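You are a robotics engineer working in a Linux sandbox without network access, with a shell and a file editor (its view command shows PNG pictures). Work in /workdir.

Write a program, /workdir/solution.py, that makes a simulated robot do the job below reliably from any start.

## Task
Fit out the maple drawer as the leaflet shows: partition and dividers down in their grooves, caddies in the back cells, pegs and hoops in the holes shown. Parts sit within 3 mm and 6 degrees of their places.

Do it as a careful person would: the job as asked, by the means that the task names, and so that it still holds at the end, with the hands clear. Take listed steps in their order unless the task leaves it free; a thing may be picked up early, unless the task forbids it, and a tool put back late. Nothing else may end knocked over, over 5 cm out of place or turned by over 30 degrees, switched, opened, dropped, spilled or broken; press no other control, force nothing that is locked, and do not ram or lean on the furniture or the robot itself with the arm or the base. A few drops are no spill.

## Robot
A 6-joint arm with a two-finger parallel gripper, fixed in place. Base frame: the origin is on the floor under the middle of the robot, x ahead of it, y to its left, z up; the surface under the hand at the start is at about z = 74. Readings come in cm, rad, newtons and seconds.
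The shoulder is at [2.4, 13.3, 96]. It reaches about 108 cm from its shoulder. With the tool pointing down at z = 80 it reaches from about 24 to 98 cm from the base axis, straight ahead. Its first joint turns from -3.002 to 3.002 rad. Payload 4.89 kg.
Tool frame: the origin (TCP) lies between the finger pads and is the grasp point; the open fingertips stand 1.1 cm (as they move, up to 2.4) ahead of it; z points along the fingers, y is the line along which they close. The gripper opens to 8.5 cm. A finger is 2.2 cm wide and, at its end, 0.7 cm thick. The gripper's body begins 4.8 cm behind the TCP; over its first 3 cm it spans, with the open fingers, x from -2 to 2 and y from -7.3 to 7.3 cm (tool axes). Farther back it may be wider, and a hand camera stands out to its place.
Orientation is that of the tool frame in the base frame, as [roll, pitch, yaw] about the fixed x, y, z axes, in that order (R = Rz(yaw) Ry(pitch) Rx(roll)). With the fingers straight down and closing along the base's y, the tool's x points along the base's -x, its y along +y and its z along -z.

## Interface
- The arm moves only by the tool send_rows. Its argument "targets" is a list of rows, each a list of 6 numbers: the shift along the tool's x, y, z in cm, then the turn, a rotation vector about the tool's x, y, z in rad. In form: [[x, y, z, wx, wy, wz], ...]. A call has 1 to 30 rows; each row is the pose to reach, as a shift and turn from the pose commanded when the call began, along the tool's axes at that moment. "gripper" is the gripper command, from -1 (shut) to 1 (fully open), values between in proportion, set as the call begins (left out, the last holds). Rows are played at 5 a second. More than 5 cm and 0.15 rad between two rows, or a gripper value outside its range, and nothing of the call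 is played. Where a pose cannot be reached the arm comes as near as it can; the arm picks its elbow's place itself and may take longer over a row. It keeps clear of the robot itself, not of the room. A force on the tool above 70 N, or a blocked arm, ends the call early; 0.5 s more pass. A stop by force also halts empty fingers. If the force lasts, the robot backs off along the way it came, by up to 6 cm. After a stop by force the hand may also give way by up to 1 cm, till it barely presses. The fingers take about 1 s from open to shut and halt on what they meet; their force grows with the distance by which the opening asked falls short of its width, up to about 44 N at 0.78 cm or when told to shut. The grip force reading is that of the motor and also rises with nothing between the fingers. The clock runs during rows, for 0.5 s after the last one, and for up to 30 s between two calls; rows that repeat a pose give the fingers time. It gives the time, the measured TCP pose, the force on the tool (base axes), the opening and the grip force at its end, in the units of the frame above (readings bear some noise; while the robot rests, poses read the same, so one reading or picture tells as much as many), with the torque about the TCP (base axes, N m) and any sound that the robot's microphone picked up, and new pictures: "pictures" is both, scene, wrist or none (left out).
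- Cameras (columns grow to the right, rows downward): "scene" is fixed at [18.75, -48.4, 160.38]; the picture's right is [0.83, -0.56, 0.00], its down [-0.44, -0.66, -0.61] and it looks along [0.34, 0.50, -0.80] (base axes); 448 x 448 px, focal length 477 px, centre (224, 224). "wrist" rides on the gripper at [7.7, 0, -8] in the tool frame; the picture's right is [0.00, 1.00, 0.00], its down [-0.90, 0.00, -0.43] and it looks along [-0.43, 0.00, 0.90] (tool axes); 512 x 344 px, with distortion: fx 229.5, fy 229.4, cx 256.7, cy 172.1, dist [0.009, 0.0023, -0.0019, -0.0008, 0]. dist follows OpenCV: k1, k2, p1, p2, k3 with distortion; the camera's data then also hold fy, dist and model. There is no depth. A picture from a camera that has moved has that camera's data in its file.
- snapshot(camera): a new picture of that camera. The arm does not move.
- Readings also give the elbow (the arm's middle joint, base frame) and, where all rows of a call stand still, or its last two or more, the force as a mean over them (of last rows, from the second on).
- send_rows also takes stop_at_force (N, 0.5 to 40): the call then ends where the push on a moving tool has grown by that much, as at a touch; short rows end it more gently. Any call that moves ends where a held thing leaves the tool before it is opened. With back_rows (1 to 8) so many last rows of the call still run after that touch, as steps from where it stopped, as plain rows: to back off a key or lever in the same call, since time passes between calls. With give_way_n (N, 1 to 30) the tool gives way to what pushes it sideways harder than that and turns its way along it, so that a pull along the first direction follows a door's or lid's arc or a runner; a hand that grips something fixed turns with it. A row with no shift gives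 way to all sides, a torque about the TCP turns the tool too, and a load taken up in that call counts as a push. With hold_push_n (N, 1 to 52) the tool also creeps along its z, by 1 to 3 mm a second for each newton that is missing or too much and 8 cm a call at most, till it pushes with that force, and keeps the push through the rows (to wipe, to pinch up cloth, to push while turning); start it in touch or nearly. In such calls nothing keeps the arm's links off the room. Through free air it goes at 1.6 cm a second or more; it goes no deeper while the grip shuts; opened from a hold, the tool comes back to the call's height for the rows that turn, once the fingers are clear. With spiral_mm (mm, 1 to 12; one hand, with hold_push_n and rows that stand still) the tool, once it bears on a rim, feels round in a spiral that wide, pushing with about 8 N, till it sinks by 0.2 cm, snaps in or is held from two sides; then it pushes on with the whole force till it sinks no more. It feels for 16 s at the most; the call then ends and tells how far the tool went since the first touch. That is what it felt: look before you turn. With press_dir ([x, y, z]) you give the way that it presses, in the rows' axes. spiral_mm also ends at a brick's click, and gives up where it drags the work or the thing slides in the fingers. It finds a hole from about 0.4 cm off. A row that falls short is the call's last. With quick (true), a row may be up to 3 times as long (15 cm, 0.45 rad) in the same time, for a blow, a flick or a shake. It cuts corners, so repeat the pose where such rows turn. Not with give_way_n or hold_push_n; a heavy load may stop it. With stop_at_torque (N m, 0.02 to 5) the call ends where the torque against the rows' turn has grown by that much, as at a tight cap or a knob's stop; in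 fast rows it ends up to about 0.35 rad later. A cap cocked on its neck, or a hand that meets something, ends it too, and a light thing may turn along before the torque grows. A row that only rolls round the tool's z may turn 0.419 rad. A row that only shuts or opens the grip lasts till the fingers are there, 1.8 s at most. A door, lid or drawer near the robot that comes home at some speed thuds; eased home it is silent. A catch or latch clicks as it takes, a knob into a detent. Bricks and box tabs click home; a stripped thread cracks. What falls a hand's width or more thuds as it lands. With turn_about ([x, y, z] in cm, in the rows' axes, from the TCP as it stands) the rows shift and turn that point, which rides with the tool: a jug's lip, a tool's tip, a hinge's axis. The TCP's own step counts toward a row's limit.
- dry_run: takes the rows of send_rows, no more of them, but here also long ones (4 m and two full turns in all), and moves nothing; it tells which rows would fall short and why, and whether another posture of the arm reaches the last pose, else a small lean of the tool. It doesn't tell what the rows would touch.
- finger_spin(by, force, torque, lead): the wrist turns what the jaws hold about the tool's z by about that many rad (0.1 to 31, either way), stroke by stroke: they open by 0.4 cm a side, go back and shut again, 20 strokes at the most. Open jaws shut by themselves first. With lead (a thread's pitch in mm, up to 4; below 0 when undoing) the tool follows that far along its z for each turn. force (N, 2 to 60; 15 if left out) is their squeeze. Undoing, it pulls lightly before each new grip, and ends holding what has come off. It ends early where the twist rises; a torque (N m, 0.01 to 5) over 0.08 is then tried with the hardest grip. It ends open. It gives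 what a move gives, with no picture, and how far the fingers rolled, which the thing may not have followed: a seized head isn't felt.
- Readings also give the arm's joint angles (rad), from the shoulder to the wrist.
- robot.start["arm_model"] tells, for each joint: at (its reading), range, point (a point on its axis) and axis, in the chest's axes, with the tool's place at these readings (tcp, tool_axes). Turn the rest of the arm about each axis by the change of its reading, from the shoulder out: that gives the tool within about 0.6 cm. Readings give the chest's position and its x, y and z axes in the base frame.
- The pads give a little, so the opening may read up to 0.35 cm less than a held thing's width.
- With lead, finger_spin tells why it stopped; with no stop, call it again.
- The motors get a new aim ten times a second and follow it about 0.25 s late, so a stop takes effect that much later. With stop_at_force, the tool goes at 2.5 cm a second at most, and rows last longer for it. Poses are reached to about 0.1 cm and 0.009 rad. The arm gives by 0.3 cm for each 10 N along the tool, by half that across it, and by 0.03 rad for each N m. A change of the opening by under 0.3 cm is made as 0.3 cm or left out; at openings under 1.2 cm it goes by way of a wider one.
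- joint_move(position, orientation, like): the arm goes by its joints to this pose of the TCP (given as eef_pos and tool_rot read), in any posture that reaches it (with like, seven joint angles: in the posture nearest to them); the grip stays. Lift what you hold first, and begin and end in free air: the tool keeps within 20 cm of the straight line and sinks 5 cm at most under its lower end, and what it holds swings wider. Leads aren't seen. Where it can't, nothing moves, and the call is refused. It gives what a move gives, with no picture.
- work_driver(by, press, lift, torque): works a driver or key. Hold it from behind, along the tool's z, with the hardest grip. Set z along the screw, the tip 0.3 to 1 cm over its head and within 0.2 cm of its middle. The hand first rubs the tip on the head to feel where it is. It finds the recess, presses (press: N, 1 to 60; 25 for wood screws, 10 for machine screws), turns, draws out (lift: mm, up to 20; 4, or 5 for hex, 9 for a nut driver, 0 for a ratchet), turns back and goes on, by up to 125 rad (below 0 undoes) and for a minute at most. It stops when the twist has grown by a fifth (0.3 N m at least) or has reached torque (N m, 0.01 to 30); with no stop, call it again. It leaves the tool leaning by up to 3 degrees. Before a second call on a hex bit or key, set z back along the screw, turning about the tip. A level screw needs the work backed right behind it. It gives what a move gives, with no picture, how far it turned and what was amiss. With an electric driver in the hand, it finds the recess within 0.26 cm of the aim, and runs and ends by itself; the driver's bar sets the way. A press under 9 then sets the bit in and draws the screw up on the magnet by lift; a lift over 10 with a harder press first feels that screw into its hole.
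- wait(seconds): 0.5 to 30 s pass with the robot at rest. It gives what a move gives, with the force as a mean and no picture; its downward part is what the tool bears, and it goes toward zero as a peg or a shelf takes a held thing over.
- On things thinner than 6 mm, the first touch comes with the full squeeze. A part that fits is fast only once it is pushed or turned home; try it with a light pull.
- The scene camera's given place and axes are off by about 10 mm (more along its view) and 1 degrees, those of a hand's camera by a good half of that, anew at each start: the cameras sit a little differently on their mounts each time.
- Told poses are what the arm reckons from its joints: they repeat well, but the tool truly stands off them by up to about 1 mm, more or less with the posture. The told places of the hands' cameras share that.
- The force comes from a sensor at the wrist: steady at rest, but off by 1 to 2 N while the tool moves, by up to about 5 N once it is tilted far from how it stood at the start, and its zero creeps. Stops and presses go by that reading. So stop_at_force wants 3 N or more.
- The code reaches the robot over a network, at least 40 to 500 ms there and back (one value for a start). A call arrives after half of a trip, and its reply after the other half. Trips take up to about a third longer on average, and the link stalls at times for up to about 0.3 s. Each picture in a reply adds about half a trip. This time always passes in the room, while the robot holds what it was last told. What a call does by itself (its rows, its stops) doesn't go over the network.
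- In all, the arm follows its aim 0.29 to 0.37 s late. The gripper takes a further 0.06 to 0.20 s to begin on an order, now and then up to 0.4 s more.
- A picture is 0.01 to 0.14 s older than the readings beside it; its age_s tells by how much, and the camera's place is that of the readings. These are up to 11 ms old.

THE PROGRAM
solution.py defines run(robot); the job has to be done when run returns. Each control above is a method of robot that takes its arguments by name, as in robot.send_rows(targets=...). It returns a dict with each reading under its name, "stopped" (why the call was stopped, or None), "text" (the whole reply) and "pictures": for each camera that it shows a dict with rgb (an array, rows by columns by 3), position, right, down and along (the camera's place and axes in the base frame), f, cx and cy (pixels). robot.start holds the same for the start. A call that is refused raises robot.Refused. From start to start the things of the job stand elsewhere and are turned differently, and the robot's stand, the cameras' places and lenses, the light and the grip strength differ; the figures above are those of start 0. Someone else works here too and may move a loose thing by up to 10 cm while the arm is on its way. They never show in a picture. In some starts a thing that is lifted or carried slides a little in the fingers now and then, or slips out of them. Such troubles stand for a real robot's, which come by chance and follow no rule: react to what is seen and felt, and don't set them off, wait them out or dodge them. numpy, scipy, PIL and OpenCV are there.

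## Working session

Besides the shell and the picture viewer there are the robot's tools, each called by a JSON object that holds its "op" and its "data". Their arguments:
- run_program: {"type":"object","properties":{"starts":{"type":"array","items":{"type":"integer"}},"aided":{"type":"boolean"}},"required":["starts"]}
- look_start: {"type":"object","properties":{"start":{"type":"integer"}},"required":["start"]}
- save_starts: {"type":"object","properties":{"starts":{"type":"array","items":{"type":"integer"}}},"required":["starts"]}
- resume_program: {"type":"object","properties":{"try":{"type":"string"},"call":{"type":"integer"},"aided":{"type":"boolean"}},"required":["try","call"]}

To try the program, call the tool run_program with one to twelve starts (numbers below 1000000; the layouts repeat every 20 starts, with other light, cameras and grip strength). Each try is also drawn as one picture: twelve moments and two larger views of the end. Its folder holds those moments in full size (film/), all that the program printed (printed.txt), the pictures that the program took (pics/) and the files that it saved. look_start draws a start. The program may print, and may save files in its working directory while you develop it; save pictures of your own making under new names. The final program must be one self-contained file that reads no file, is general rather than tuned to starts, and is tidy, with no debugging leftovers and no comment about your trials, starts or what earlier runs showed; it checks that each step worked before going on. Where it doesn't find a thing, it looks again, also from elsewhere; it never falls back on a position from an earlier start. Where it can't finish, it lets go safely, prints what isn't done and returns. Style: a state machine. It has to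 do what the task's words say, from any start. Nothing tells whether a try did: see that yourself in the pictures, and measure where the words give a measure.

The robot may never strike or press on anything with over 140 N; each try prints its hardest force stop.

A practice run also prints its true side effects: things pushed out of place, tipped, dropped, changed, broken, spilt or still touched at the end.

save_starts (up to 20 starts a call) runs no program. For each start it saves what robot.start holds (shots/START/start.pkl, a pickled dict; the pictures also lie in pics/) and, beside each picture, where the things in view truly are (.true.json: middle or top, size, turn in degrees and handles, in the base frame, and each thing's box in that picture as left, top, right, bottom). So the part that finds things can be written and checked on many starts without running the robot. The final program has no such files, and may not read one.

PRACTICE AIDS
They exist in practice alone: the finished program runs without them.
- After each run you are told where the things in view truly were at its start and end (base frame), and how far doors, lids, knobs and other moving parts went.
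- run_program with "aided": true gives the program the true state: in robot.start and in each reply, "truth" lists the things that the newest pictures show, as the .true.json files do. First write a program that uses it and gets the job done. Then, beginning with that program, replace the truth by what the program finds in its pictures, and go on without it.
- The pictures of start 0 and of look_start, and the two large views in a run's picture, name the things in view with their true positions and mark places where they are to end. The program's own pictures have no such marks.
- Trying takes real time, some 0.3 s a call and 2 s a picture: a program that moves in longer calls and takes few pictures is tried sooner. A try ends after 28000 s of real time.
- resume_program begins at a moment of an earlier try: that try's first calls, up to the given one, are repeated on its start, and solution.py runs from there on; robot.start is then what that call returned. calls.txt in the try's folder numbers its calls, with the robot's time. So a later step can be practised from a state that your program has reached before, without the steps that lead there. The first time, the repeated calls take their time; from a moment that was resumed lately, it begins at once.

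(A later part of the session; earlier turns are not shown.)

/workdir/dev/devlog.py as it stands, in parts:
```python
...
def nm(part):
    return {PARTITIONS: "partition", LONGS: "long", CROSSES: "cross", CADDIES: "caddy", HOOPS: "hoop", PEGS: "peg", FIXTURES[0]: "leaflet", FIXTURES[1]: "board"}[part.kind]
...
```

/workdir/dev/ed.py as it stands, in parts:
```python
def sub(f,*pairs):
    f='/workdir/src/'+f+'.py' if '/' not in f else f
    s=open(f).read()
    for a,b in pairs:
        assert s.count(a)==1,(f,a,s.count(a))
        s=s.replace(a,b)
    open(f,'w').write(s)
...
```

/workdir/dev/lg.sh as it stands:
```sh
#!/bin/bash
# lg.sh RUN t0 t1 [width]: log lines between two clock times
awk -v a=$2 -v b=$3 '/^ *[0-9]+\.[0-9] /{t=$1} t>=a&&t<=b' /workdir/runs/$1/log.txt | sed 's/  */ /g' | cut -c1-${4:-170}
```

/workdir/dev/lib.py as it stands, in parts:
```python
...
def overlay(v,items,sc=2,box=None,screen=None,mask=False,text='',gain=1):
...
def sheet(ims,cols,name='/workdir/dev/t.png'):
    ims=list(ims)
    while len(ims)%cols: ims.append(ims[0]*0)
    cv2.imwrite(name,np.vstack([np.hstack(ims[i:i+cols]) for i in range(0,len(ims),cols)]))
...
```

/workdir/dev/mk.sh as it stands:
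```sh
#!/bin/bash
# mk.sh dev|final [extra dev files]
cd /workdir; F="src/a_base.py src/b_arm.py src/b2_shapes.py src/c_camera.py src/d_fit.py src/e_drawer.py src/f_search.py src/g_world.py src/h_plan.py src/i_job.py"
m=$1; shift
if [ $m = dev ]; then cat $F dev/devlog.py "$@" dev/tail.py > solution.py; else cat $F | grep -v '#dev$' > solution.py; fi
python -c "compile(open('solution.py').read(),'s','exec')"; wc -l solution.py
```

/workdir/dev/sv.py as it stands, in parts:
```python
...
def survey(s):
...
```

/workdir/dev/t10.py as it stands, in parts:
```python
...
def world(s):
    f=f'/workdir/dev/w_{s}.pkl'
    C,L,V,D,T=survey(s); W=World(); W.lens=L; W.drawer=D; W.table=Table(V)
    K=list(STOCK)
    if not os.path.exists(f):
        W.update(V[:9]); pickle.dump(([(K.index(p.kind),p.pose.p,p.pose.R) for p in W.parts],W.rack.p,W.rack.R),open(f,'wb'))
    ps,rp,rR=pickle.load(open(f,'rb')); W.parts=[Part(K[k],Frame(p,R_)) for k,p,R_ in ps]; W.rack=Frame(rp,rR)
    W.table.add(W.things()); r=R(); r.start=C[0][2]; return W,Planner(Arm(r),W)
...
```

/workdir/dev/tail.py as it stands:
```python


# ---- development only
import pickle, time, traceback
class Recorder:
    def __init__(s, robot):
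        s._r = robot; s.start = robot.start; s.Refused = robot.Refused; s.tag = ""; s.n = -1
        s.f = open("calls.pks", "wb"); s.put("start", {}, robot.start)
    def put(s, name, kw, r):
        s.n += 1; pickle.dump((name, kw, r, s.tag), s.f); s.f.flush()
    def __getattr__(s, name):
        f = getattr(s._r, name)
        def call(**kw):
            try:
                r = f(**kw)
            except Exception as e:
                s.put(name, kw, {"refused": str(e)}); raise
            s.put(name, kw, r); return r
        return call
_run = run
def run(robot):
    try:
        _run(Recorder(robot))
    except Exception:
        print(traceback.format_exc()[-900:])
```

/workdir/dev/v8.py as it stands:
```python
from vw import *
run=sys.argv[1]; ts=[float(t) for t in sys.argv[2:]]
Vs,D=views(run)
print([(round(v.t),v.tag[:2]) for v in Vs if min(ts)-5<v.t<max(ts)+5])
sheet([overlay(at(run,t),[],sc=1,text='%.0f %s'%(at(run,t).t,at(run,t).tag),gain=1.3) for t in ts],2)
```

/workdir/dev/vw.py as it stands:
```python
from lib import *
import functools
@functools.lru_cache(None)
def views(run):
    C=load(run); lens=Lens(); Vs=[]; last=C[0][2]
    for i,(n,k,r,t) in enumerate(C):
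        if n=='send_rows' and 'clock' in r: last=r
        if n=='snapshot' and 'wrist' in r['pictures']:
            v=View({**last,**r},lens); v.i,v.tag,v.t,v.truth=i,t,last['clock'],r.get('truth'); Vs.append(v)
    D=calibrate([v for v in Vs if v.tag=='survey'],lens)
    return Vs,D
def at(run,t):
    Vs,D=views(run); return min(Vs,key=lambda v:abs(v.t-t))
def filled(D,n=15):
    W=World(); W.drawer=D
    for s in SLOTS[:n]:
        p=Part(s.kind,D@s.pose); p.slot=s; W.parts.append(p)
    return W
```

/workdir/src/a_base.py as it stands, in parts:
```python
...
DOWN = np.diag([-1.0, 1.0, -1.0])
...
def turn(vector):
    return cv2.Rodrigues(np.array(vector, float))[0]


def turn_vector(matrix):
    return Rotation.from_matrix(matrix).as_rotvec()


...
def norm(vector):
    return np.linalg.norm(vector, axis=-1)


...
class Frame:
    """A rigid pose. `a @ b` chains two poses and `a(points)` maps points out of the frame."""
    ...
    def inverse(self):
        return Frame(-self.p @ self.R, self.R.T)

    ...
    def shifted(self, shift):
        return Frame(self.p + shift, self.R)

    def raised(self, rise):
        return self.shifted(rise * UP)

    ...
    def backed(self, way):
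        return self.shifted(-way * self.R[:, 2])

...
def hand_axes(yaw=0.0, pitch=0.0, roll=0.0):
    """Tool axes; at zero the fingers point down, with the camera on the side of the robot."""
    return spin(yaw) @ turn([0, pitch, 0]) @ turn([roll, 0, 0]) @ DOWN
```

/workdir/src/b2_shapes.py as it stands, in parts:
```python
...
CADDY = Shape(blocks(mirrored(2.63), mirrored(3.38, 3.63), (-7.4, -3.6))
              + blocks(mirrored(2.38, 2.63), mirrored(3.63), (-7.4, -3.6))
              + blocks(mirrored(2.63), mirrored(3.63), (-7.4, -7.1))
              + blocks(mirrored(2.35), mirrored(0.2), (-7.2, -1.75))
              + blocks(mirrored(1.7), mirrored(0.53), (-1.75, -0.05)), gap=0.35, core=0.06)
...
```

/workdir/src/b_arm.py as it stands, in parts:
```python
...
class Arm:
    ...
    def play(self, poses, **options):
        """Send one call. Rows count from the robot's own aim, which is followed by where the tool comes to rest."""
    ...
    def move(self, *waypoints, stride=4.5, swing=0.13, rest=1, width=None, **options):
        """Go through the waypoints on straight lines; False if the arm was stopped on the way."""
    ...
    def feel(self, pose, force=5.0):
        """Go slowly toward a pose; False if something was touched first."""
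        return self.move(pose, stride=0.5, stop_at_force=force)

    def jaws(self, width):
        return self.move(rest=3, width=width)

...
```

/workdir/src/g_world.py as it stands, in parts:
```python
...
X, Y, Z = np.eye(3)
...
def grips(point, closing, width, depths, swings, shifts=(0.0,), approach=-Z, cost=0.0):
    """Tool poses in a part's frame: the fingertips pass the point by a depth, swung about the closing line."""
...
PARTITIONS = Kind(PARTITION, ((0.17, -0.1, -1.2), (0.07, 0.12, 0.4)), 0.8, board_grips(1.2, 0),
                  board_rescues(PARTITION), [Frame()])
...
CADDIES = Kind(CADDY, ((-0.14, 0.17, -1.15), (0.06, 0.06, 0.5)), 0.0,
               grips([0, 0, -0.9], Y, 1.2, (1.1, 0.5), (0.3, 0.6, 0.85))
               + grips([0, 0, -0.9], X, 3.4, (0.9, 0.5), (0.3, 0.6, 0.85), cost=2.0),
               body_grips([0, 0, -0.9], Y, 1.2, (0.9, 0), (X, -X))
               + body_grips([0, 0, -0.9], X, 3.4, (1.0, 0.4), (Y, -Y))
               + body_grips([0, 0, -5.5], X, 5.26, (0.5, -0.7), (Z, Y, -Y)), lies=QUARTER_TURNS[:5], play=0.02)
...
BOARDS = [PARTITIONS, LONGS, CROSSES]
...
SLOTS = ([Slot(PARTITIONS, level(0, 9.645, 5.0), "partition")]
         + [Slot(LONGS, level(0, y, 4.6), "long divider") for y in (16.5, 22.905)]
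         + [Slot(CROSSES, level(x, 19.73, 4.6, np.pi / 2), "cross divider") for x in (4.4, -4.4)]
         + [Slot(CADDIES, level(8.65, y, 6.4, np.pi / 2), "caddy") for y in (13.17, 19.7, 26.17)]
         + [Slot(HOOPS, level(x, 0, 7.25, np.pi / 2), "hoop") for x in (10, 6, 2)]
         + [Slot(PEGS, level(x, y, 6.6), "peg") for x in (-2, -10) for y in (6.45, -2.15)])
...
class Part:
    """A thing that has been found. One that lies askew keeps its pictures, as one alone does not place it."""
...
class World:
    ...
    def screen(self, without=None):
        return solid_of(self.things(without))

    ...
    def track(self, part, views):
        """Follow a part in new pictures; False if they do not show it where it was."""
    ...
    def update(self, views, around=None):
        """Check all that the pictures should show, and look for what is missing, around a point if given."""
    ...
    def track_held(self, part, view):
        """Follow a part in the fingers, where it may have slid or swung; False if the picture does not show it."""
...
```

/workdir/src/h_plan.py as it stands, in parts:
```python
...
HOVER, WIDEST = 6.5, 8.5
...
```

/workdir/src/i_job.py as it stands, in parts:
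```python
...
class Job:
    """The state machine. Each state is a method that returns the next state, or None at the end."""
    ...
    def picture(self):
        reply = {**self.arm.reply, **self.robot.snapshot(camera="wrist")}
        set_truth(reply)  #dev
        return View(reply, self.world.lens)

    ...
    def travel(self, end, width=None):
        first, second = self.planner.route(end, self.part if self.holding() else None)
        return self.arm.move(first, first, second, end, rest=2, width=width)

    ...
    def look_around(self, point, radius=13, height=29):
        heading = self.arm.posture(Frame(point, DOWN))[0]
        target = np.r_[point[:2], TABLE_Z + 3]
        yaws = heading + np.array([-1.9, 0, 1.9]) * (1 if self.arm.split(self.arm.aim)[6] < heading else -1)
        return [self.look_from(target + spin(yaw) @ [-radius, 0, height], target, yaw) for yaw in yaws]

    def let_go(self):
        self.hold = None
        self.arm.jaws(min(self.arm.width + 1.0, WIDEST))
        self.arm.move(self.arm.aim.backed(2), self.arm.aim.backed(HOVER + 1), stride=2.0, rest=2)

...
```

View /workdir/dev/t.png

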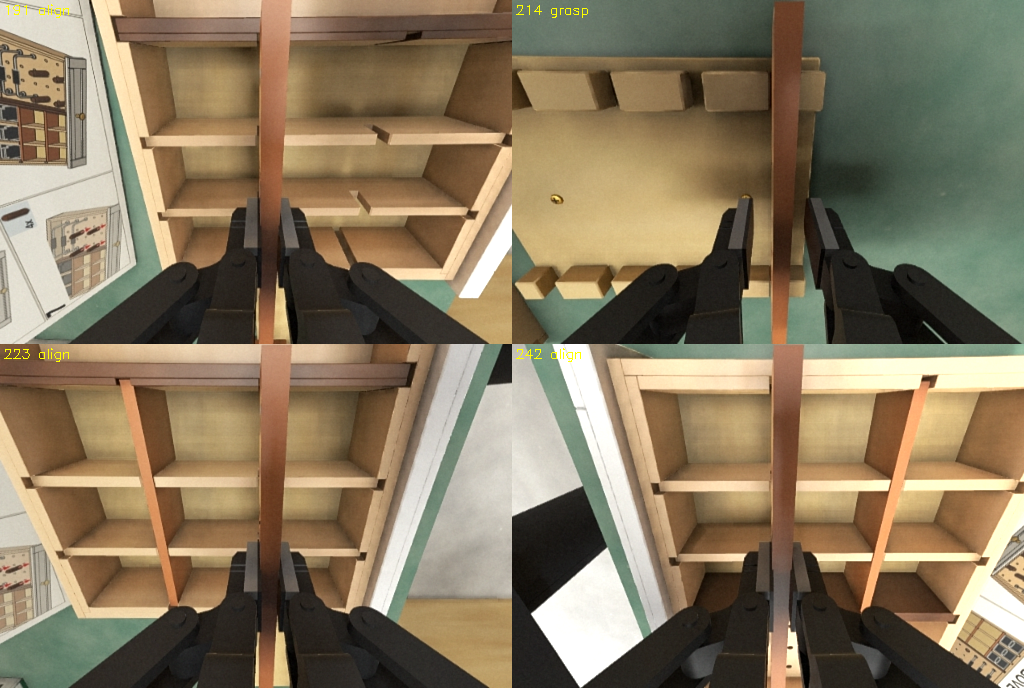

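```bash
cd /workdir; grep -n "choose" runs/015_start80/log.txt | tail -2; dev/lg.sh 015_start80 235 340 175 | grep -v "drawer edges" | head -60
```

```text
122: 209.8 choose cross divider [57.84 23.51 88.39] w 1.76
145: 243.3 choose cross divider [49.08 23.47 88.34] w 1.76
 239.1 centre cross divider [49.12 23.46 80.8 ] w 0.79
 239.1 release cross divider [49.12 23.46 80.8 ] w 0.79
 sits cross sup 0.87 col 0.58 [ 0.03 -0.04 -0.02]
 243.3 choose cross divider [49.08 23.47 88.34] w 1.76
 chose direct [ 1. 0. 0. 0. 1. 38.6] [ 37.93 -11.39 77.66] [-0. -0. 1.] True
 243.3 approach caddy [49.08 23.47 88.34] w 1.76
 plan cost 0.29 grip [0. 0. 0.38] lean 0.00 open 3.2 roll -2.24
 track caddy sup 0.67 n 315 step [ 0. 0.05 -0. ] 0.004 err [0. 0. 0.]
 248.2 grasp caddy [ 37.92 -11.34 88.21] w 3.17
 at pick [-0.03 0.01 0.05 0.16 -1.8 -1.8 ] 
 track caddy sup 0.76 n 263 step [ 0. -0.02 0. ] 0.004 err [0. 0. 0.]
 closed 1.21 step [-0. 0.01 0.05 -0. -0. -0.01]
 256.0 carry caddy [ 37.94 -11.37 81.82] w 1.21
 261.4 align caddy [62.17 18.22 92.32] w 1.21
 held caddy 0.46 [-0.02 -0.01 -0. -0.01 -0.67 -0.1 ] 0.51 [-0. -0.01 -0. -0.01 -1.79 -0.14] 0.56 [-0.07 -0.06 0.25 -0.1 0.53 -0.11] *0.62 [ 1.07 0.04 0.47 0.01 -377.14 -0.09] 
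 off [-0.01 1.1 -1.5 ] [-378.05 -2.44 1.29]
 held caddy *0.61 [-0.05 -0.03 -0.02 0.05 -0.89 -0.09] 0.64 [ 0.01 -0.05 -0.12 0.05 -2.17 -0.11] 0.59 [-0.11 -0.03 0.13 0.04 -0.77 -0.08] 0.66 [ 0.36 -0.06 -0.96 0.07 -5.74 -0
 off [-0.04 -0.06 -0.02] [-2.95 4.27 1.53]
 264.6 insert caddy [62.15 19.3 90.84] w 1.21
 down 4.45 [0.06 0.01] [0.8 1.7 0.5] [-0.08, 0.08, -0.09] stopped in row 7: the force on the tool changed by
 searched 4.43 [0.04 0.08] [1.8 3.7 2.9] [-0.12, 0.19, -0.14] 
 down 4.43 [0.02 0.08] [1.2 1.9 0.5] [-0.15, 0.1, -0.08] stopped in row 3: the force on the tool changed by
 searched 4.41 [0.03 0.13] [2.2 4. 3.9] [-0.07, 0.27, -0.2] 
 down 4.42 [0. 0.1] [1.9 2.7 1.8] [-0.08, 0.22, -0.16] stopped in row 3: the force on the tool changed by
 searched 4.38 [0.05 0.18] [1.8 4.4 3.9] [-0.09, 0.23, -0.16] 
 down 4.38 [0. 0.16] [1.2 2.1 1.7] [-0.04, 0.02, -0.01] stopped in row 3: the force on the tool changed by
 286.8 align caddy [62.1 19.2 92.61] w 1.21
 held caddy *0.63 [ 0.02 0.04 0.01 0.05 -0.11 -0.15] 0.63 [ 0.08 0.04 -0.09 0.01 -1.66 -0.09] 0.60 [-0.05 0.03 0.18 0.07 -0.11 -0.14] 0.71 [ -0.77 -0. -0.77 0.14 374.9 -0.11] 
 off [ 0.04 0.05 -1.79] [-2.06 1.47 0.33]
 held caddy *0.63 [-0.02 -0.03 -0.01 0.07 -0.57 -0.13] 0.65 [ 0.05 -0.03 -0.11 0.07 -1.97 -0.13] 0.61 [-0.08 -0.02 0.14 0.06 -0.48 -0.12] 0.73 [ -0.83 -0.03 -0.76 0.1 373.33 -
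 off [-0.05 0.14 0.02] [ 1.39 -4.24 -0.04]
 289.5 insert caddy [62.18 19.12 90.8 ] w 1.21
 down 4.43 [0.01 0.01] [ 1.2 1.3 -0.1] [-0.07, 0.03, -0.01] stopped in row 7: the force on the tool changed by
 searched 4.41 [0.01 0.04] [1. 2.7 1.8] [-0.12, -0.11, 0.04] 
 down 4.40 [-0.01 0.05] [1.1 1.3 1.4] [-0.06, 0.19, -0.11] stopped in row 3: the force on the tool changed by
 searched 4.37 [0.06 0.09] [0.9 3.8 3.8] [-0.05, 0.16, -0.14] 
 down 4.39 [-0. 0.03] [1.1 2.2 0.8] [-0.12, 0.02, -0.02] stopped in row 3: the force on the tool changed by
 searched 4.38 [0.1 0.09] [1.9 4.6 4.2] [-0.09, -0.01, 0.01] 
 down 4.38 [0.05 0.06] [0.2 3.3 3.6] [-0.04, 0.22, -0.18] stopped in row 3: the force on the tool changed by
 311.3 align caddy [62.16 19.2 92.55] w 1.21
 held caddy *0.61 [ 0.03 0. 0.01 0.05 -0.06 -0.13] 0.64 [ 0.09 -0.02 -0.09 0.05 -1.64 -0.13] 0.61 [-0.04 0.02 0.16 0.05 -0.05 -0.11] 0.72 [ -0.73 0.01 -0.78 0.14 372.93 -0.08]
 off [-0.08 0.08 -1.73] [ 6.33 -3.28 -2.57]
 held caddy *0.61 [-0.01 -0.04 -0.01 0.06 0.13 -0.1 ] 0.63 [ 0.05 -0.06 -0.1 0.06 -1.29 -0.12] 0.59 [-0.07 -0.04 0.15 0.06 0.12 -0.11] 0.72 [ -0.77 -0.04 -0.79 0.14 373.93 -0.
 off [0.07 0.07 0.08] [-5.56 1.52 5.38]
 314.2 insert caddy [62.02 19.21 90.74] w 1.21
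 down 4.41 [-0.02 -0.02] [ 0.7 1.5 -0.3] [-0.13, 0.02, -0.02] stopped in row 7: the force on the tool changed by
 searched 4.38 [0.03 0.03] [1.3 2.4 1.7] [-0.13, 0.07, -0.07] 
 down 4.41 [0.01 0.06] [0.4 2. 1. ] [-0.17, 0.07, -0.06] stopped in row 2: the force on the tool changed by
 searched 4.40 [0.04 0.09] [2.6 4.6 4.8] [-0.11, 0.21, -0.14] 
 down 4.42 [0.01 0.04] [1.4 2.3 1. ] [-0.13, 0.12, -0.08] stopped in row 3: the force on the tool changed by
 searched 4.38 [0.01 0.14] [-0.6 5.6 7.1] [-0.24, 0.39, -0.28] 
 down 4.38 [-0.03 0.12] [0.9 2.5 0.9] [-0.12, -0.06, 0.01] stopped in row 3: the force on the tool changed by
 336.3 align caddy [62.1 19.19 92.58] w 1.21
 held caddy *0.62 [ 0.02 0.01 0.01 0.07 -0.08 -0.15] 0.65 [ 0.09 -0.01 -0.08 0.06 -1.75 -0.14] 0.61 [-0.11 0.04 0.34 0.06 -0.45 -0.17] 0.72 [ -0.75 0.01 -0.79 0.2 377.69 -0.06
 off [ 0.01 0.09 -1.76] [-0.64 1.52 1.25]
 held caddy *0.63 [-0.01 0. -0.01 0.06 -0.47 -0.13] 0.65 [ 0.05 -0.01 -0.1 0.05 -2.14 -0.12] 0.61 [-0.08 0.02 0.14 0.05 -0.46 -0.11] 0.73 [ -0.79 0. -0.79 0.19 375.07 -0.06] e
 off [-0.02 0.09 0.03] [-1.12 1.53 2.99]
 339.0 insert caddy [62.12 19.18 90.79] w 1.21
 down 4.41 [ 0.04 -0.06] [0.9 1.5 0. ] [-0.1, 0.01, -0.03] stopped in row 7: the force on the tool changed by
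 searched 4.42 [0.05 0.01] [1.2 2.5 2.2] [-0.02, -0.03, 0.02] 
```

```bash
cd /workdir; cat dev/t9.py; cat > dev/v9.py <<'E'
from vw import *
Vs,D=views('015_start80'); v=at('015_start80',261.4); W=filled(D,5); W.lens=v.lens
g=CADDIES.grips[0]
for g in CADDIES.grips[:2]:
    p=Part(CADDIES,v.tool@g.tool.inverse()); 
W.parts.append(p); W.track_held(p,v)
ims=[overlay(v,[(CADDY,q)] if q else [],sc=3,box=(180,60,170,200),screen=W.screen(p),gain=1.6,text='%.2f'%s) for s,q in [(0,None),W.notes[0],W.notes[3]]]
sheet(ims,3)
E
python dev/v9.py
```

```text
import sys; sys.path[:0]=['/workdir/dev']
from t8 import *
import collections,time
lib.LOG=open('/dev/null','w')
CASES={'none':[0,0,0,0,0,0],'z.5':[0,0,-.5,0,0,0],'z1':[0,0,-1,0,0,0],'z1.7':[0,0,-1.7,0,0,0],'x.3':[.3,0,0,0,0,0],'p.15':[0,0,0,0,.15,0]}
res=collections.defaultdict(list); ALL=[]
for a in A[::int(sys.argv[1])]:
    if a['x']['tilt']>0 or a['run']=='62': continue
    v,W,slot,T,TD=mk(a)
    if angle(v.tool.R[:,2],-UP)>.1: continue
    if slot.kind is PEGS: T=Frame(T.p,v.tool.R@DOWN)
    else: T=Frame(T.p,nearest([Frame(R=v.tool.R@DOWN@spin(k*np.pi/2)) for k in range(4)],T).R)
    part=Part(slot.kind,T); W.parts.append(part); W.track_drawer([v])
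    h=v.tool.inverse()@T
    if slot.kind in (PARTITIONS,LONGS,CROSSES,CADDIES,HOOPS,PEGS):
        g=min((g.tool.inverse() for g in slot.kind.grips),key=lambda g:norm(g.step_to(h)))
        if norm(g.step_to(h)[:3])<.3: h=g     # not slid: the nominal hold
    ref=fit_edges([v],part.shape,v.tool@h,along(h.R,[.15,.15,.03,.001,.003,.001]),(4,2,2),W.screen(part)); h0=h; h=v.tool.inverse()@ref
    for name,c in CASES.items():
        if name=='p.15' and slot.kind in BOARDS: continue
        part.pose=v.tool.nudged(c)@h0; ok=W.track_held(part,v); f=2*part.shape.middle
        e=v.tool.R.T@(part.pose(f)-ref(f))
        res[nm(part),name].append(np.r_[ok,e]); ALL.append((nm(part),name,a['run'],[(m,v.tool.R.T@(p(f)-ref(f))) for m,p in W.notes]))
pickle.dump(ALL,open('/workdir/dev/held.pkl','wb'))
for (kind,name),v in sorted(res.items()):
    v=np.array(v); print('%-10s%-6s'%(kind,name),len(v),'ok %.2f'%v[:,0].mean(),'med',np.median(np.abs(v[:,1:]),0),'max',np.abs(v[:,1:]).max(0),'bad',int(((np.abs(v[:,1])>.1)|(np.abs(v[:,3])>.3)).sum()))
   held caddy 0.45 [-0.02 -0.01  0.   -0.02 -0.75 -0.08] 0.50 [ 0.   -0.01  0.   -0.01 -1.91 -0.15] 0.56 [-0.07 -0.06  0.29 -0.1   0.37 -0.1 ] *0.62 [   1.07    0.04    0.51    0.02 -378.03   -0.08] err [0. 0. 0.]
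```

View /workdir/dev/t.png

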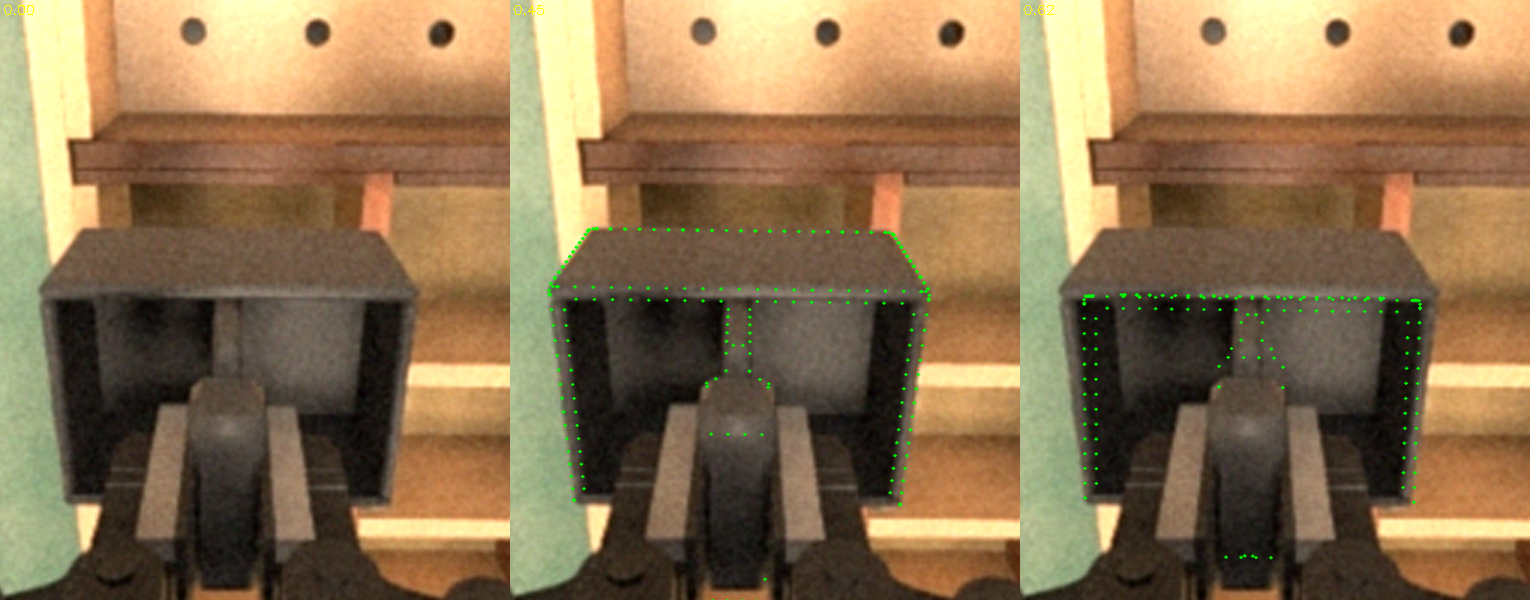

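```bash
cd /workdir; sed -n 133,212p runs/015_start75/log.txt | sed 's/  */ /g' | grep -v -E "drawer edges|^ sits|^ or |track (peg|hoop|caddy)" | cut -c1-190
```

```text
 LOSE [60. 49.9 89.07] stopped in row 8: the held thing left the tool; the commanded pose is now the measured one None
 206.8 search cross divider [60. 49.9 89.07] w 0.0
 track leaflet sup 0.91 n 89 step [0.22 0.04 0.01] 0.007 err [0. 0. 0.]
 find cross True 0.65,0.51/0.0* 0.65,0.50/0.0* 0.46,0.28/0.0* 0.40,-0.00/0.0*
 222.8 choose cross divider [60.06 54.94 98.94] w 0.0
 chose direct [ 1. 0. 0. 0. 0. 24.59] [63.99 53. 76.74] [0. 1. 0.] False
 chose detour [ 1. 0. 0. 1. 0. 24.59] [63.99 53. 76.74] [0. 1. 0.] True
 222.8 approach cross divider [60.06 54.94 98.94] w 0.0
 plan cost 5.11 grip [-0.78 1.43 -2.8 ] lean 0.50 open 7.6 roll 0.42
 track cross sup 0.87 n 178 step [0.02 0.04 0.02] 0.006 err [0. 0. 0.]
 239.2 grasp cross divider [60.14 52.41 83.88] w 7.56
 at pick [0. 0.05 0.01 1.2 4.55 4.5 ] 
 track cross sup 0.85 n 168 step [ 0.03 0.02 -0.07] 0.006 err [0. 0. 0.]
 closed 5.59 step [ 0.01 0.05 0.07 -0. 0. 0.01]
 246.5 carry cross divider [63.26 52.86 78.2 ] w 5.59
 252.7 set_aside cross divider [52.68 9.38 95.57] w 5.59
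 held cross *0.89 [-0.1 0. -0.06 -0.4 0.72 -0.29] 0.89 [-0.11 0. -0.06 -0.2 0.04 -0.4 ] 0.89 [-0.11 0. -0.06 -0.26 0.24 -0.36] err [0. 0. 0.]
 aside -0.08 [-1. 0.1 -0. ] [ 3. 3. -1.2] stopped in row 7: the force on the tool changed by
 track cross sup 0.23 n 167 step [-0.09 0.02 -0.31] 0.087 err [0. 0. 0.]
 LOSE [58.63 9.79 91.19] None None
 261.1 search cross divider [58.63 9.79 91.19] w 6.53
 track board sup 0.79 n 87 step [-0.02 -0.04 -0. ] 0.001 err [0. 0. 0.]
 find cross True 0.51,0.69/0.0* 0.43,0.77/0.0*
 277.9 choose cross divider [51.4 9.93 91.67] w 6.53
 chose direct [ 0. 0. 0. 0. 0. 20.82] [52.72 9.39 81.61] [-0.49 0.86 -0.14] False
 chose detour [ 0. 0. 0. 1. 0. 20.82] [52.72 9.39 81.61] [-0.49 0.86 -0.14] True
 277.9 approach cross divider [51.4 9.93 91.67] w 6.53
 plan cost 5.12 grip [ 1.42 1.43 -2.8 ] lean 0.14 open 7.6 roll -0.16
 track cross sup 0.88 n 143 step [0.04 0. 0.1 ] 0.159 err [0. 0. 0.]
 303.1 grasp cross divider [54.82 8.39 88.5 ] w 7.61
 at pick [ 0.06 0.01 -0.05 2.61 1.89 0.5 ] 
 track cross sup 0.93 n 134 step [-0.01 0.01 -0.01] 0.006 err [0. 0. 0.]
 closed 5.59 step [ 0.06 0.01 -0.05 -0. 0. 0. ]
 310.1 carry cross divider [54.55 9.55 81.85] w 5.59
 315.2 set_aside cross divider [52.73 9.4 93.28] w 5.59
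 held cross *0.70 [-0.07 0.04 -0.02 0.05 -1.22 0.35] 0.76 [-0.09 0.04 -0.01 0.22 -1.64 0.17] 0.76 [-0.14 0.04 0.02 0.05 -0.74 0.13] err [0. 0. 0.]
 aside -0.06 [-1. 0.1 -0. ] [ 3.1 2.1 -1.1] stopped in row 7: the force on the tool changed by
 track cross sup 0.20 n 153 step [0.12 0.06 0.03] 0.114 err [0. 0. 0.]
 LOSE [58.93 9.77 88.91] None None
 323.7 search cross divider [58.93 9.77 88.91] w 6.53
```

```bash
cd /workdir; sed -n 50,190p runs/015_start83/log.txt | sed 's/  */ /g' | grep -v -E "drawer edges|^ sits|^ or |track (peg|hoop|caddy|cross)" | cut -c1-160 | head -70
```

```text
 plan cost 0.25 grip [ 0. 0. -0.01] lean 0.00 open 2.8 roll 0.46
 track long sup 0.93 n 179 step [-0.08 0.03 0. ] 0.001 err [0. 0. 0.]
 104.5 grasp long divider [57.45 40.26 86.88] w 2.72
 at pick [ 0.02 0. 0.01 0.16 -2.48 -0.67] 
 track long sup 0.91 n 142 step [-0.02 -0.03 -0.01] 0.002 err [0. 0. 0.]
 closed 0.8 step [ 0.04 -0.02 0.01 0. -0. -0. ]
 110.5 carry long divider [57.43 40.31 80.37] w 0.8
 LOSE [56.84 23.4 90.1 ] stopped in row 8: the held thing left the tool; the commanded pose is now the measured one None
 113.8 search long divider [56.84 23.4 90.1 ] w 0.0
 track leaflet sup 0.88 n 87 step [ 0.09 -0.17 0.01] 0.002 err [0. 0. 0.]
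 track long sup 0.86 n 365 step [-0.02 0.02 -0. ] 0.001 err [0. 0. 0.]
 find long True 0.43,0.91/0.0*
 129.1 choose long divider [58.99 19.58 98.95] w 0.0
 chose direct [ 1. 0. 0. 0. 1. 28.9] [57.47 44.48 77.55] [ 0. -0. 1.] True
 129.1 approach long divider [58.99 19.58 98.95] w 0.0
 plan cost 0.76 grip [ 0. 0. -0.01] lean 0.00 open 2.8 roll 0.52
 track long sup 0.93 n 181 step [-0.08 0.02 0. ] 0.001 err [0. 0. 0.]
 141.4 grasp long divider [57.46 44.49 86.85] w 2.8
 at pick [-0.06 0.02 0.03 3.11 2.56 1.17] 
 track long sup 0.94 n 142 step [-0. 0.01 -0. ] 0.002 err [0. 0. 0.]
 closed 0.8 step [-0.05 0.04 0.04 0. 0. 0. ]
 147.0 carry long divider [57.33 44.49 80.39] w 0.8
 151.5 align long divider [56.38 15.82 90.05] w 0.8
 held long *0.64 [ 0.02 -0.01 0. 0.17 0.12 -0.08] 0.63 [ 0.04 -0.01 -0. 0.18 0.09 -0.04] 0.76 [-0.05 -0.02 0.13 0.11 -0.18 -0.22] err [0. 0. 0.]
 off [ 0.1 -0.02 -1.9 ] [ 0.59 -3.09 5.65]
 held long *0.64 [0.01 0.03 0. 0.13 0.03 0.16] 0.65 [ 0.04 0.03 -0. 0.12 -0.14 0.16] 0.82 [-0.05 0.02 0.13 0.01 -0.36 0.18] err [0. 0. 0.]
 off [-0.02 -0.02 -0. ] [ 1.86 4.89 -1.47]
 153.0 insert long divider [56.49 15.79 88.16] w 0.8
 down -0.08 [ 0.03 -0.01] [-0.2 0.1 2.3] [-0.03, 0.37, -0.03] stopped in row 16: the force on the tool changed b
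 158.1 centre long divider [56.47 15.77 80.78] w 0.8
 centre 0.03
 158.1 release long divider [56.47 15.77 80.78] w 0.8
 161.9 choose long divider [56.42 15.76 88.27] w 1.8
 161.9 search long divider [56.42 15.76 88.27] w 1.8
 track leaflet sup 0.89 n 88 step [-0.01 -0.01 0.01] 0.001 err [0. 0. 0.]
 find caddy False
 177.3 choose long divider [58.99 19.61 98.96] w 1.8
 177.3 search long divider [58.99 19.61 98.96] w 1.8
 track leaflet sup 0.95 n 79 step [ 0.1 -0.05 0.01] 0.001 err [0. 0. 0.]
 find caddy False
 find caddy False
 find long True 0.39,0.73/0.0*
 200.1 choose long divider [56.94 24.04 91.67] w 1.8
 200.1 search long divider [56.94 24.04 91.67] w 1.8
 track leaflet sup 0.92 n 370 step [-0.2 0.31 -0. ] 0.002 err [0. 0. 0.]
 track board sup 0.78 n 473 step [ 0. -0.03 -0.01] 0.001 err [0. 0. 0.]
 find caddy False 0.69,0.72/0.0
 find long True 0.37,0.89/0.0* 0.50,0.57/0.0* 0.53,0.42/0.0* 0.37,0.39/0.0*
 242.6 choose long divider [ 50.45 57.1 107.99] w 1.8
 chose direct [ 1. 0. 0. 0. 0. 82.] [ 99.86 -47.23 75.75] [-0.03 0.99 0.15] False
 chose detour [ 1. 0. 0. 1. 0. 82.] [ 99.86 -47.23 75.75] [-0.03 0.99 0.15] True
 242.6 approach long divider [ 50.45 57.1 107.99] w 1.8
 plan cost 9.63 grip [12.07 1.96 -2.8 ] lean 0.55 open 7.6 roll 1.02
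 track long sup 0.32 n 202 step [-0.01 0.2 -0. ] 0.029 err [0. 0. 0.]
 LOSE [ 97.12 -32.1 82.87] None None
 267.6 search long divider [ 97.12 -32.1 82.87] w 7.6
 281.2 choose long divider [ 90.52 -46.05 98.69] w 7.6
 281.2 search long divider [ 90.52 -46.05 98.69] w 7.6
 find long True 0.70,0.93/0.0* 0.50,0.53/0.0* 0.46,0.53/0.0*
 298.2 choose long divider [ 93.73 -44.44 90.81] w 7.6
 chose direct [ 1. 0. 0. 0. 0. 92.99] [ 94.48 -62.7 80.79] [ 0.48 -0.8 -0.36] False
 chose detour [ 1. 0. 0. 1. 0. 92.99] [ 94.48 -62.7 80.79] [ 0.48 -0.8 -0.36] True
 298.2 approach long divider [ 93.73 -44.44 90.81] w 7.6
 plan cost 8.85 grip [11.84 0. -5.14] lean 0.92 open 2.8 roll -0.82
 track long sup 0.87 n 93 step [0.22 0.23 0.2 ] 0.027 err [0. 0. 0.]
 312.4 grasp long divider [ 88.99 -48.76 91.31] w 2.72
 at pick [-0.04 0.02 -0.06 1.03 3.98 -3.76] 
 track long sup 0.56 n 87 step [0.11 0.24 0.15] 0.014 err [0. 0. 0.]
 closed 0.0 step [-0.34 0.03 -0.36 -0. 0.02 0. ]
 LOSE [ 89.74 -47.75 92.07] None None
```

```bash
cd /workdir; python dev/v8.py 015_start83 118 124 129 186 268 298
```

```text
[(119, 'se'), (124, 'se'), (129, 'se'), (141, 'ap'), (145, 'gr'), (152, 'al'), (153, 'al'), (158, 'ce'), (162, 're'), (167, 'se'), (172, 'se'), (177, 'se'), (190, 'se'), (195, 'se'), (200, 'se'), (216, 'se'), (220, 'se'), (224, 'se'), (227, 'se'), (230, 'se'), (234, 'se'), (238, 'se'), (243, 'se'), (268, 'ap'), (272, 'se'), (276, 'se'), (281, 'se'), (289, 'se'), (293, 'se'), (298, 'se')]
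```

View /workdir/dev/t.png

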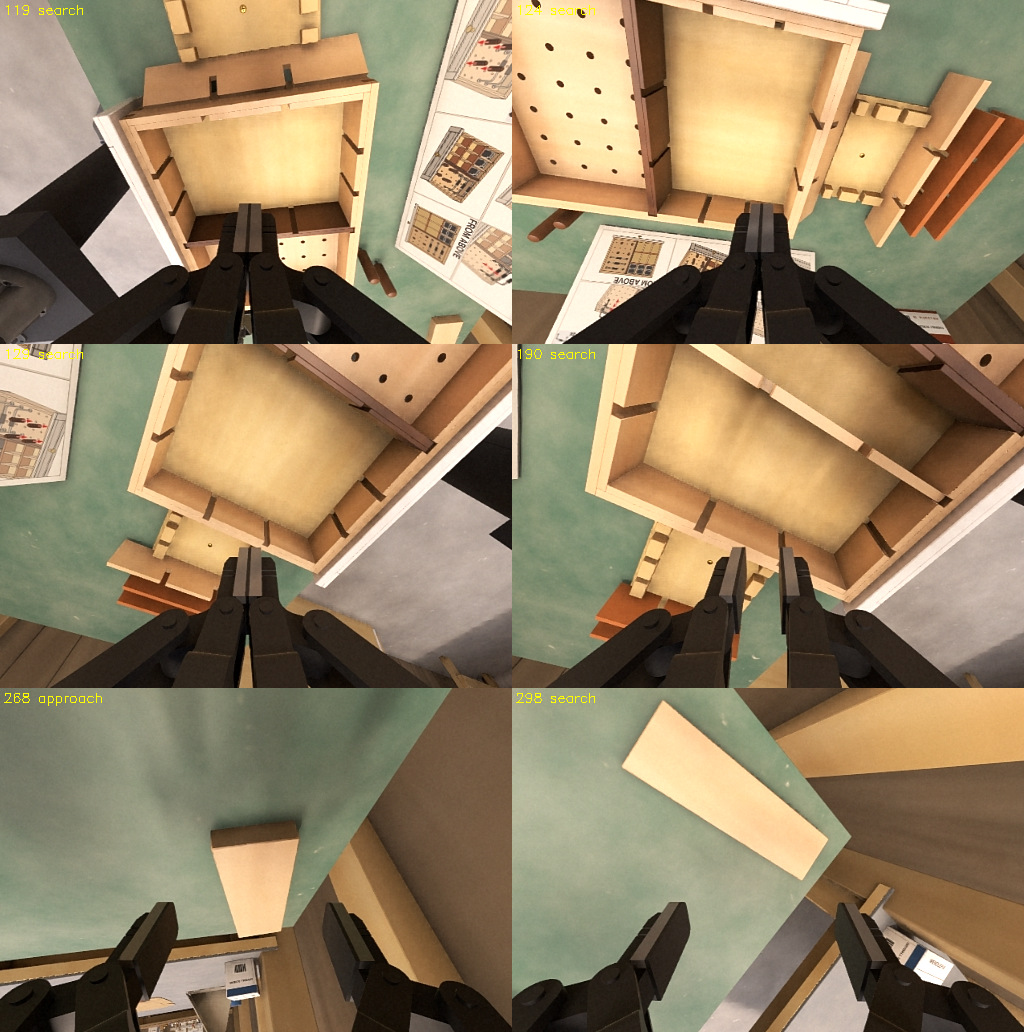

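```bash
cd /workdir; cp -r src dev/src_015
python - <<'E'
import sys; sys.path[:0]=['dev']
from ed import *
sub('/workdir/dev/tail.py',('s.f = open("calls.pks", "wb"); s.put','s.k = 0; s.f = open("calls0.pks", "wb"); s.put'),
('s.n += 1; pickle.dump','''if s.f.tell() > 3e7: s.k += 1; s.f = open("calls%d.pks" % s.k, "wb")
        s.n += 1; pickle.dump'''))
E
cat dev/ed.py
cat > dev/rec.py <<'E'
import pickle,glob,os
def load(key):
    run=key if os.path.isdir(key) else sorted(glob.glob(f'/workdir/runs/*{key}*'))[-1]
    if os.path.exists(run+'/calls.pkl'): return pickle.load(open(run+'/calls.pkl','rb'))
    out=[]
    for name in sorted(glob.glob(run+'/calls*.pks')):
        f=open(name,'rb')
        while True:
            try: out.append(pickle.load(f))
            except Exception: break
    return out
E
cat > dev/exp3.py <<'E'


def tell(self, what, *names):
    r = self.robot.snapshot(camera="scene"); self.picture()
    for t in r["truth"]:
        if any(n in t["name"] for n in names): print(what, t["name"], t["centre"], "tilt", t["tilt"], "yaw", t["yaw"], "F", self.arm.force, self.arm.pose.p)
def take(self, part, grip):
    self.part = part; self.slot = SLOTS[0]
    pick = part.pose @ grip.tool
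    self.travel(pick.backed(HOVER), grip.width + 2); self.world.track(part, [self.picture()]); pick = part.pose @ grip.tool
    self.arm.move(pick.backed(2), stride=2); self.arm.feel(pick); self.arm.jaws(0); self.hold = grip.tool.inverse()
def upright(part, shift):
    return min(grips([0, 0, -1.0], Y, round(part.shape.size[1], 1), (1.4,), (), (shift,)), key=lambda g: norm(turn_vector((part.pose @ g.tool).R @ DOWN)))
def script(self):
    self.robot.tag = "survey"; self.survey(); self.robot.tag = "x"; arm, W = self.arm, self.world
    B = sorted([p for p in W.parts if p.kind in BOARDS], key=lambda p: p.pose.p[1])
    for part, shift in ((B[2], 11), (B[4], -7.8)):
        g = upright(part, shift); take(self, part, g); home = arm.aim
        arm.move(home.raised(2), stride=1.2); arm.move(home.raised(9)); tell(self, "lifted", nm(part))
        arm.move(home.raised(9).shifted([0, -15, 0]), home.raised(9)); self.robot.wait(seconds=8); tell(self, "8s", nm(part))
        arm.move(home.raised(3)); arm.feel(home); self.let_go()
    part = B[0]; take(self, part, upright(part, 0)); home = part.pose
    arm.move(arm.aim.raised(3), stride=1.2)
    goal = Frame(home.p * [1, 1, 0] + [0, 0.0, 76.45], turn([-0.55, 0, 0]) @ home.R) @ Frame([0, 0, 6]); goal = goal.raised(0.3).shifted([0, -1.0, 0])
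    arm.move(goal.raised(1) @ self.hold.inverse(), goal @ self.hold.inverse(), stride=1.0, rest=2); self.let_go(); arm.move(arm.aim.raised(5))
    tell(self, "leaning", "partition")
    W.parts.remove(part); W.update(self.look_around(home.p), home.p); part = [p for p in W.parts if p.kind is PARTITIONS][0]
    print("found", part.middle, part.pose.R[2])
    def truth():
        return np.array([t["centre"] for t in self.robot.snapshot(camera="scene")["truth"] if "partition" in t["name"]][0])
    for way in ([0, -3, 0], [4, 0, 0], [0, 1.5, 0]):
        c = truth(); tool = Frame(c + [0, 0, 2.4], hand_axes(1.57))
        self.travel(tool.raised(8), 0); arm.move(tool.raised(3)); arm.feel(tool.raised(-1), 3); tell(self, "touch", "partition")
        a = arm.aim; n = int(norm(np.array(way)) / 0.2)
        arm.play([a] * 2 + [a.shifted(np.array(way) * (k + 1) / n) for k in range(n)] + [a.shifted(way)] * 2, hold_push_n=5)
        print(arm.reply["stopped"]); tell(self, "dragged", "partition"); arm.move(arm.aim.raised(8), stride=2.0); tell(self, "after", "partition")
Job.run = script
E
dev/mk.sh dev dev/exp3.py
```

```text
def sub(f,*pairs):
    f='/workdir/src/'+f+'.py' if '/' not in f else f
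    s=open(f).read()
    for a,b in pairs:
        assert s.count(a)==1,(f,a,s.count(a))
        s=s.replace(a,b)
    open(f,'w').write(s)
def cut(f,a,b,new):
    f='/workdir/src/'+f+'.py' if '/' not in f else f
    s=open(f).read(); assert s.count(a)==1,(a,s.count(a)); i=s.index(a); j=s.index(b,i+1) if b else len(s)
    open(f,'w').write(s[:i]+new+s[j:])
1862 solution.py
```

{"op": "run_program", "data": {"starts": [3], "aided": true}}

```text
start 3: the program ran to its end; ended at 220 s after 110 calls; force stops 0; side effects: none; picture: runs/016_start3/film.png
truly, at the start (base frame, cm): maple drawer box middle [54.6, 9.3, 78.3], turned -90.0 degrees; grooved partition middle [57.5, 36.1, 77.8], turned 0.0 degrees; long divider middle [57.5, 40.3, 77.6], turned 0.0 degrees; cross divider middle [57.5, 48.7, 77.6], turned 0.0 degrees; long divider middle [57.5, 44.5, 77.6], turned 0.0 degrees; cross divider middle [57.5, 52.9, 77.6], turned 0.0 degrees; plate peg middle [78.1, -9.4, 77.7], turned 46.0 degrees; plate peg middle [50.9, -36.0, 77.7], turned 10.0 degrees; plate peg middle [40.2, -35.5, 77.7], turned 47.0 degrees; plate peg middle [74.4, -4.7, 77.7], turned -41.0 degrees; lid hoop middle [61.0, -24.0, 79.1], turned -90.0 degrees; lid hoop middle [66.0, -24.0, 79.1], turned -90.0 degrees; lid hoop middle [71.0, -24.0, 79.1], turned -90.0 degrees; lift-out caddy middle [47.5, -17.3, 77.7], turned -82.0 degrees; lift-out caddy middle [44.9, -26.8, 77.7], turned -168.0 degrees; lift-out caddy middle [68.6, -39.6, 77.7], turned -142.0 degrees
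truly, at the end (base frame, cm): maple drawer box middle [54.6, 9.3, 78.3], turned -90.0 degrees; grooved partition middle [61.4, 36.0, 77.8], turned 0.0 degrees; long divider middle [57.5, 40.3, 77.6], turned 0.0 degrees; cross divider middle [57.5, 48.7, 77.6], turned 0.0 degrees; long divider middle [57.3, 44.5, 77.6], turned 0.0 degrees; cross divider middle [58.0, 52.9, 77.6], turned 0.0 degrees; plate peg middle [78.1, -9.4, 77.7], turned 46.0 degrees; plate peg middle [50.9, -36.0, 77.7], turned 10.0 degrees; plate peg middle [40.2, -35.5, 77.7], turned 47.0 degrees; plate peg middle [74.4, -4.7, 77.7], turned -41.0 degrees; lid hoop middle [61.0, -24.0, 79.1], turned -90.0 degrees; lid hoop middle [66.0, -24.0, 79.1], turned -90.0 degrees; lid hoop middle [71.0, -24.0, 79.1], turned -90.0 degrees; lift-out caddy middle [47.5, -17.3, 77.7], turned -82.0 degrees; lift-out caddy middle [44.9, -26.8, 77.7], turned -168.0 degrees; lift-out caddy middle [68.6, -39.6, 77.7], turned -142.0 degrees
lifted long divider [57.5, 40.3, 77.6] tilt 0 yaw 0.0 F [-0.3 -0.2 -1.3] [46.42 44.56 89.38]
lifted long divider [57.2, 44.5, 84.6] tilt 0 yaw 0.0 F [-0.3 -0.2 -1.3] [46.42 44.56 89.38]
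8s long divider [57.5, 40.3, 77.6] tilt 0 yaw 0.0 F [-0.3 -0.3 -0.5] [46.43 44.59 89.36]
8s long divider [57.3, 44.5, 84.5] tilt 0 yaw 0.0 F [-0.3 -0.3 -0.5] [46.43 44.59 89.36]
lifted cross divider [57.5, 48.7, 77.6] tilt 0 yaw 0.0 F [-0.3 -0.4 -1.1] [65.17 53.02 89.33]
lifted cross divider [58.0, 53.0, 84.6] tilt 0 yaw 0.0 F [-0.3 -0.4 -1.1] [65.17 53.02 89.33]
8s cross divider [57.5, 48.7, 77.6] tilt 0 yaw 0.0 F [-0.2 -0.7 -0.8] [65.14 53.02 89.34]
8s cross divider [58.0, 52.9, 84.6] tilt 0 yaw 0.0 F [-0.2 -0.7 -0.8] [65.14 53.02 89.34]
leaning grooved partition [57.3, 36.1, 77.8] tilt 0 yaw 0.0 F [0.4 0.1 0.3] [57.47 42.26 93.28]
found [57.32 36.22 77.75] [ 0. -0.  1.]
touch grooved partition [57.3, 36.1, 77.8] tilt 0 yaw 0.0 F [-0.3 -0.2  0.5] [57.27 36.12 83.16]
None
dragged grooved partition [57.5, 36.2, 77.8] tilt 0 yaw 0.0 F [-0.29 -0.07  0.14] [57.27 33.1  82.33]
after grooved partition [57.5, 36.2, 77.8] tilt 0 yaw 0.0 F [-0.4 -0.2 -0.4] [57.29 33.08 90.4 ]
touch grooved partition [57.5, 36.2, 77.8] tilt 0 yaw 0.0 F [0.  0.  1.1] [57.51 36.21 83.18]
None
dragged grooved partition [61.4, 36.1, 77.8] tilt 0 yaw 0.0 F [-3.12  0.47  5.22] [61.49 36.17 83.2 ]
after grooved partition [61.4, 36.2, 77.8] tilt 0 yaw 0.0 F [-0.2 -0.3 -0.1] [61.48 36.17 90.97]
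touch grooved partition [61.4, 36.2, 77.8] tilt 0 yaw 0.0 F [ 0.1 -0.1  0.7] [61.37 36.18 83.18]
None
dragged grooved partition [61.4, 36.4, 77.8] tilt 8 yaw 0.0 F [-0.66 -2.46  4.47] [61.45 37.63 83.21]
after grooved partition [61.4, 36.0, 77.8] tilt 0 yaw 0.0 F [-0.4 -0.2 -0.2] [61.42 37.68 91.  ]
```

```bash
cd /workdir; cat > dev/v10.py <<'E'
from vw import *
C=load('016_start3'); out=[]
for n,k,r,t in C:
    if n=='snapshot' and 'scene' in r['pictures']: out.append(r)
print([t for t in out[0]['truth'] if 'long' in t['name']][1])
def crop(r):
    p=r['pictures']['scene']; q=np.array([57,46,84])-p['position']; x=q@p['right']/(q@p['along'])*p['f']+p['cx']; y=q@p['down']/(q@p['along'])*p['f']+p['cy']
    return cv2.resize(cv2.getRectSubPix(p['rgb'][:,:,::-1].copy(),(150,115),(x,y)),(512,344),interpolation=cv2.INTER_CUBIC)
Vs,D=views('016_start3'); X=[v for v in Vs if v.tag=='x']
sheet([crop(out[1]),crop(out[3]),overlay(X[2],[],sc=1),overlay(X[5],[],sc=1)],2)
E
python dev/v10.py
```

```text
{'name': 'long divider', 'centre': [57.2, 44.5, 84.6], 'size': [26.0, 0.8, 5.6], 'yaw': 0.0, 'tilt': 0, 'foot_top_z': [81.7, 87.4]}
```

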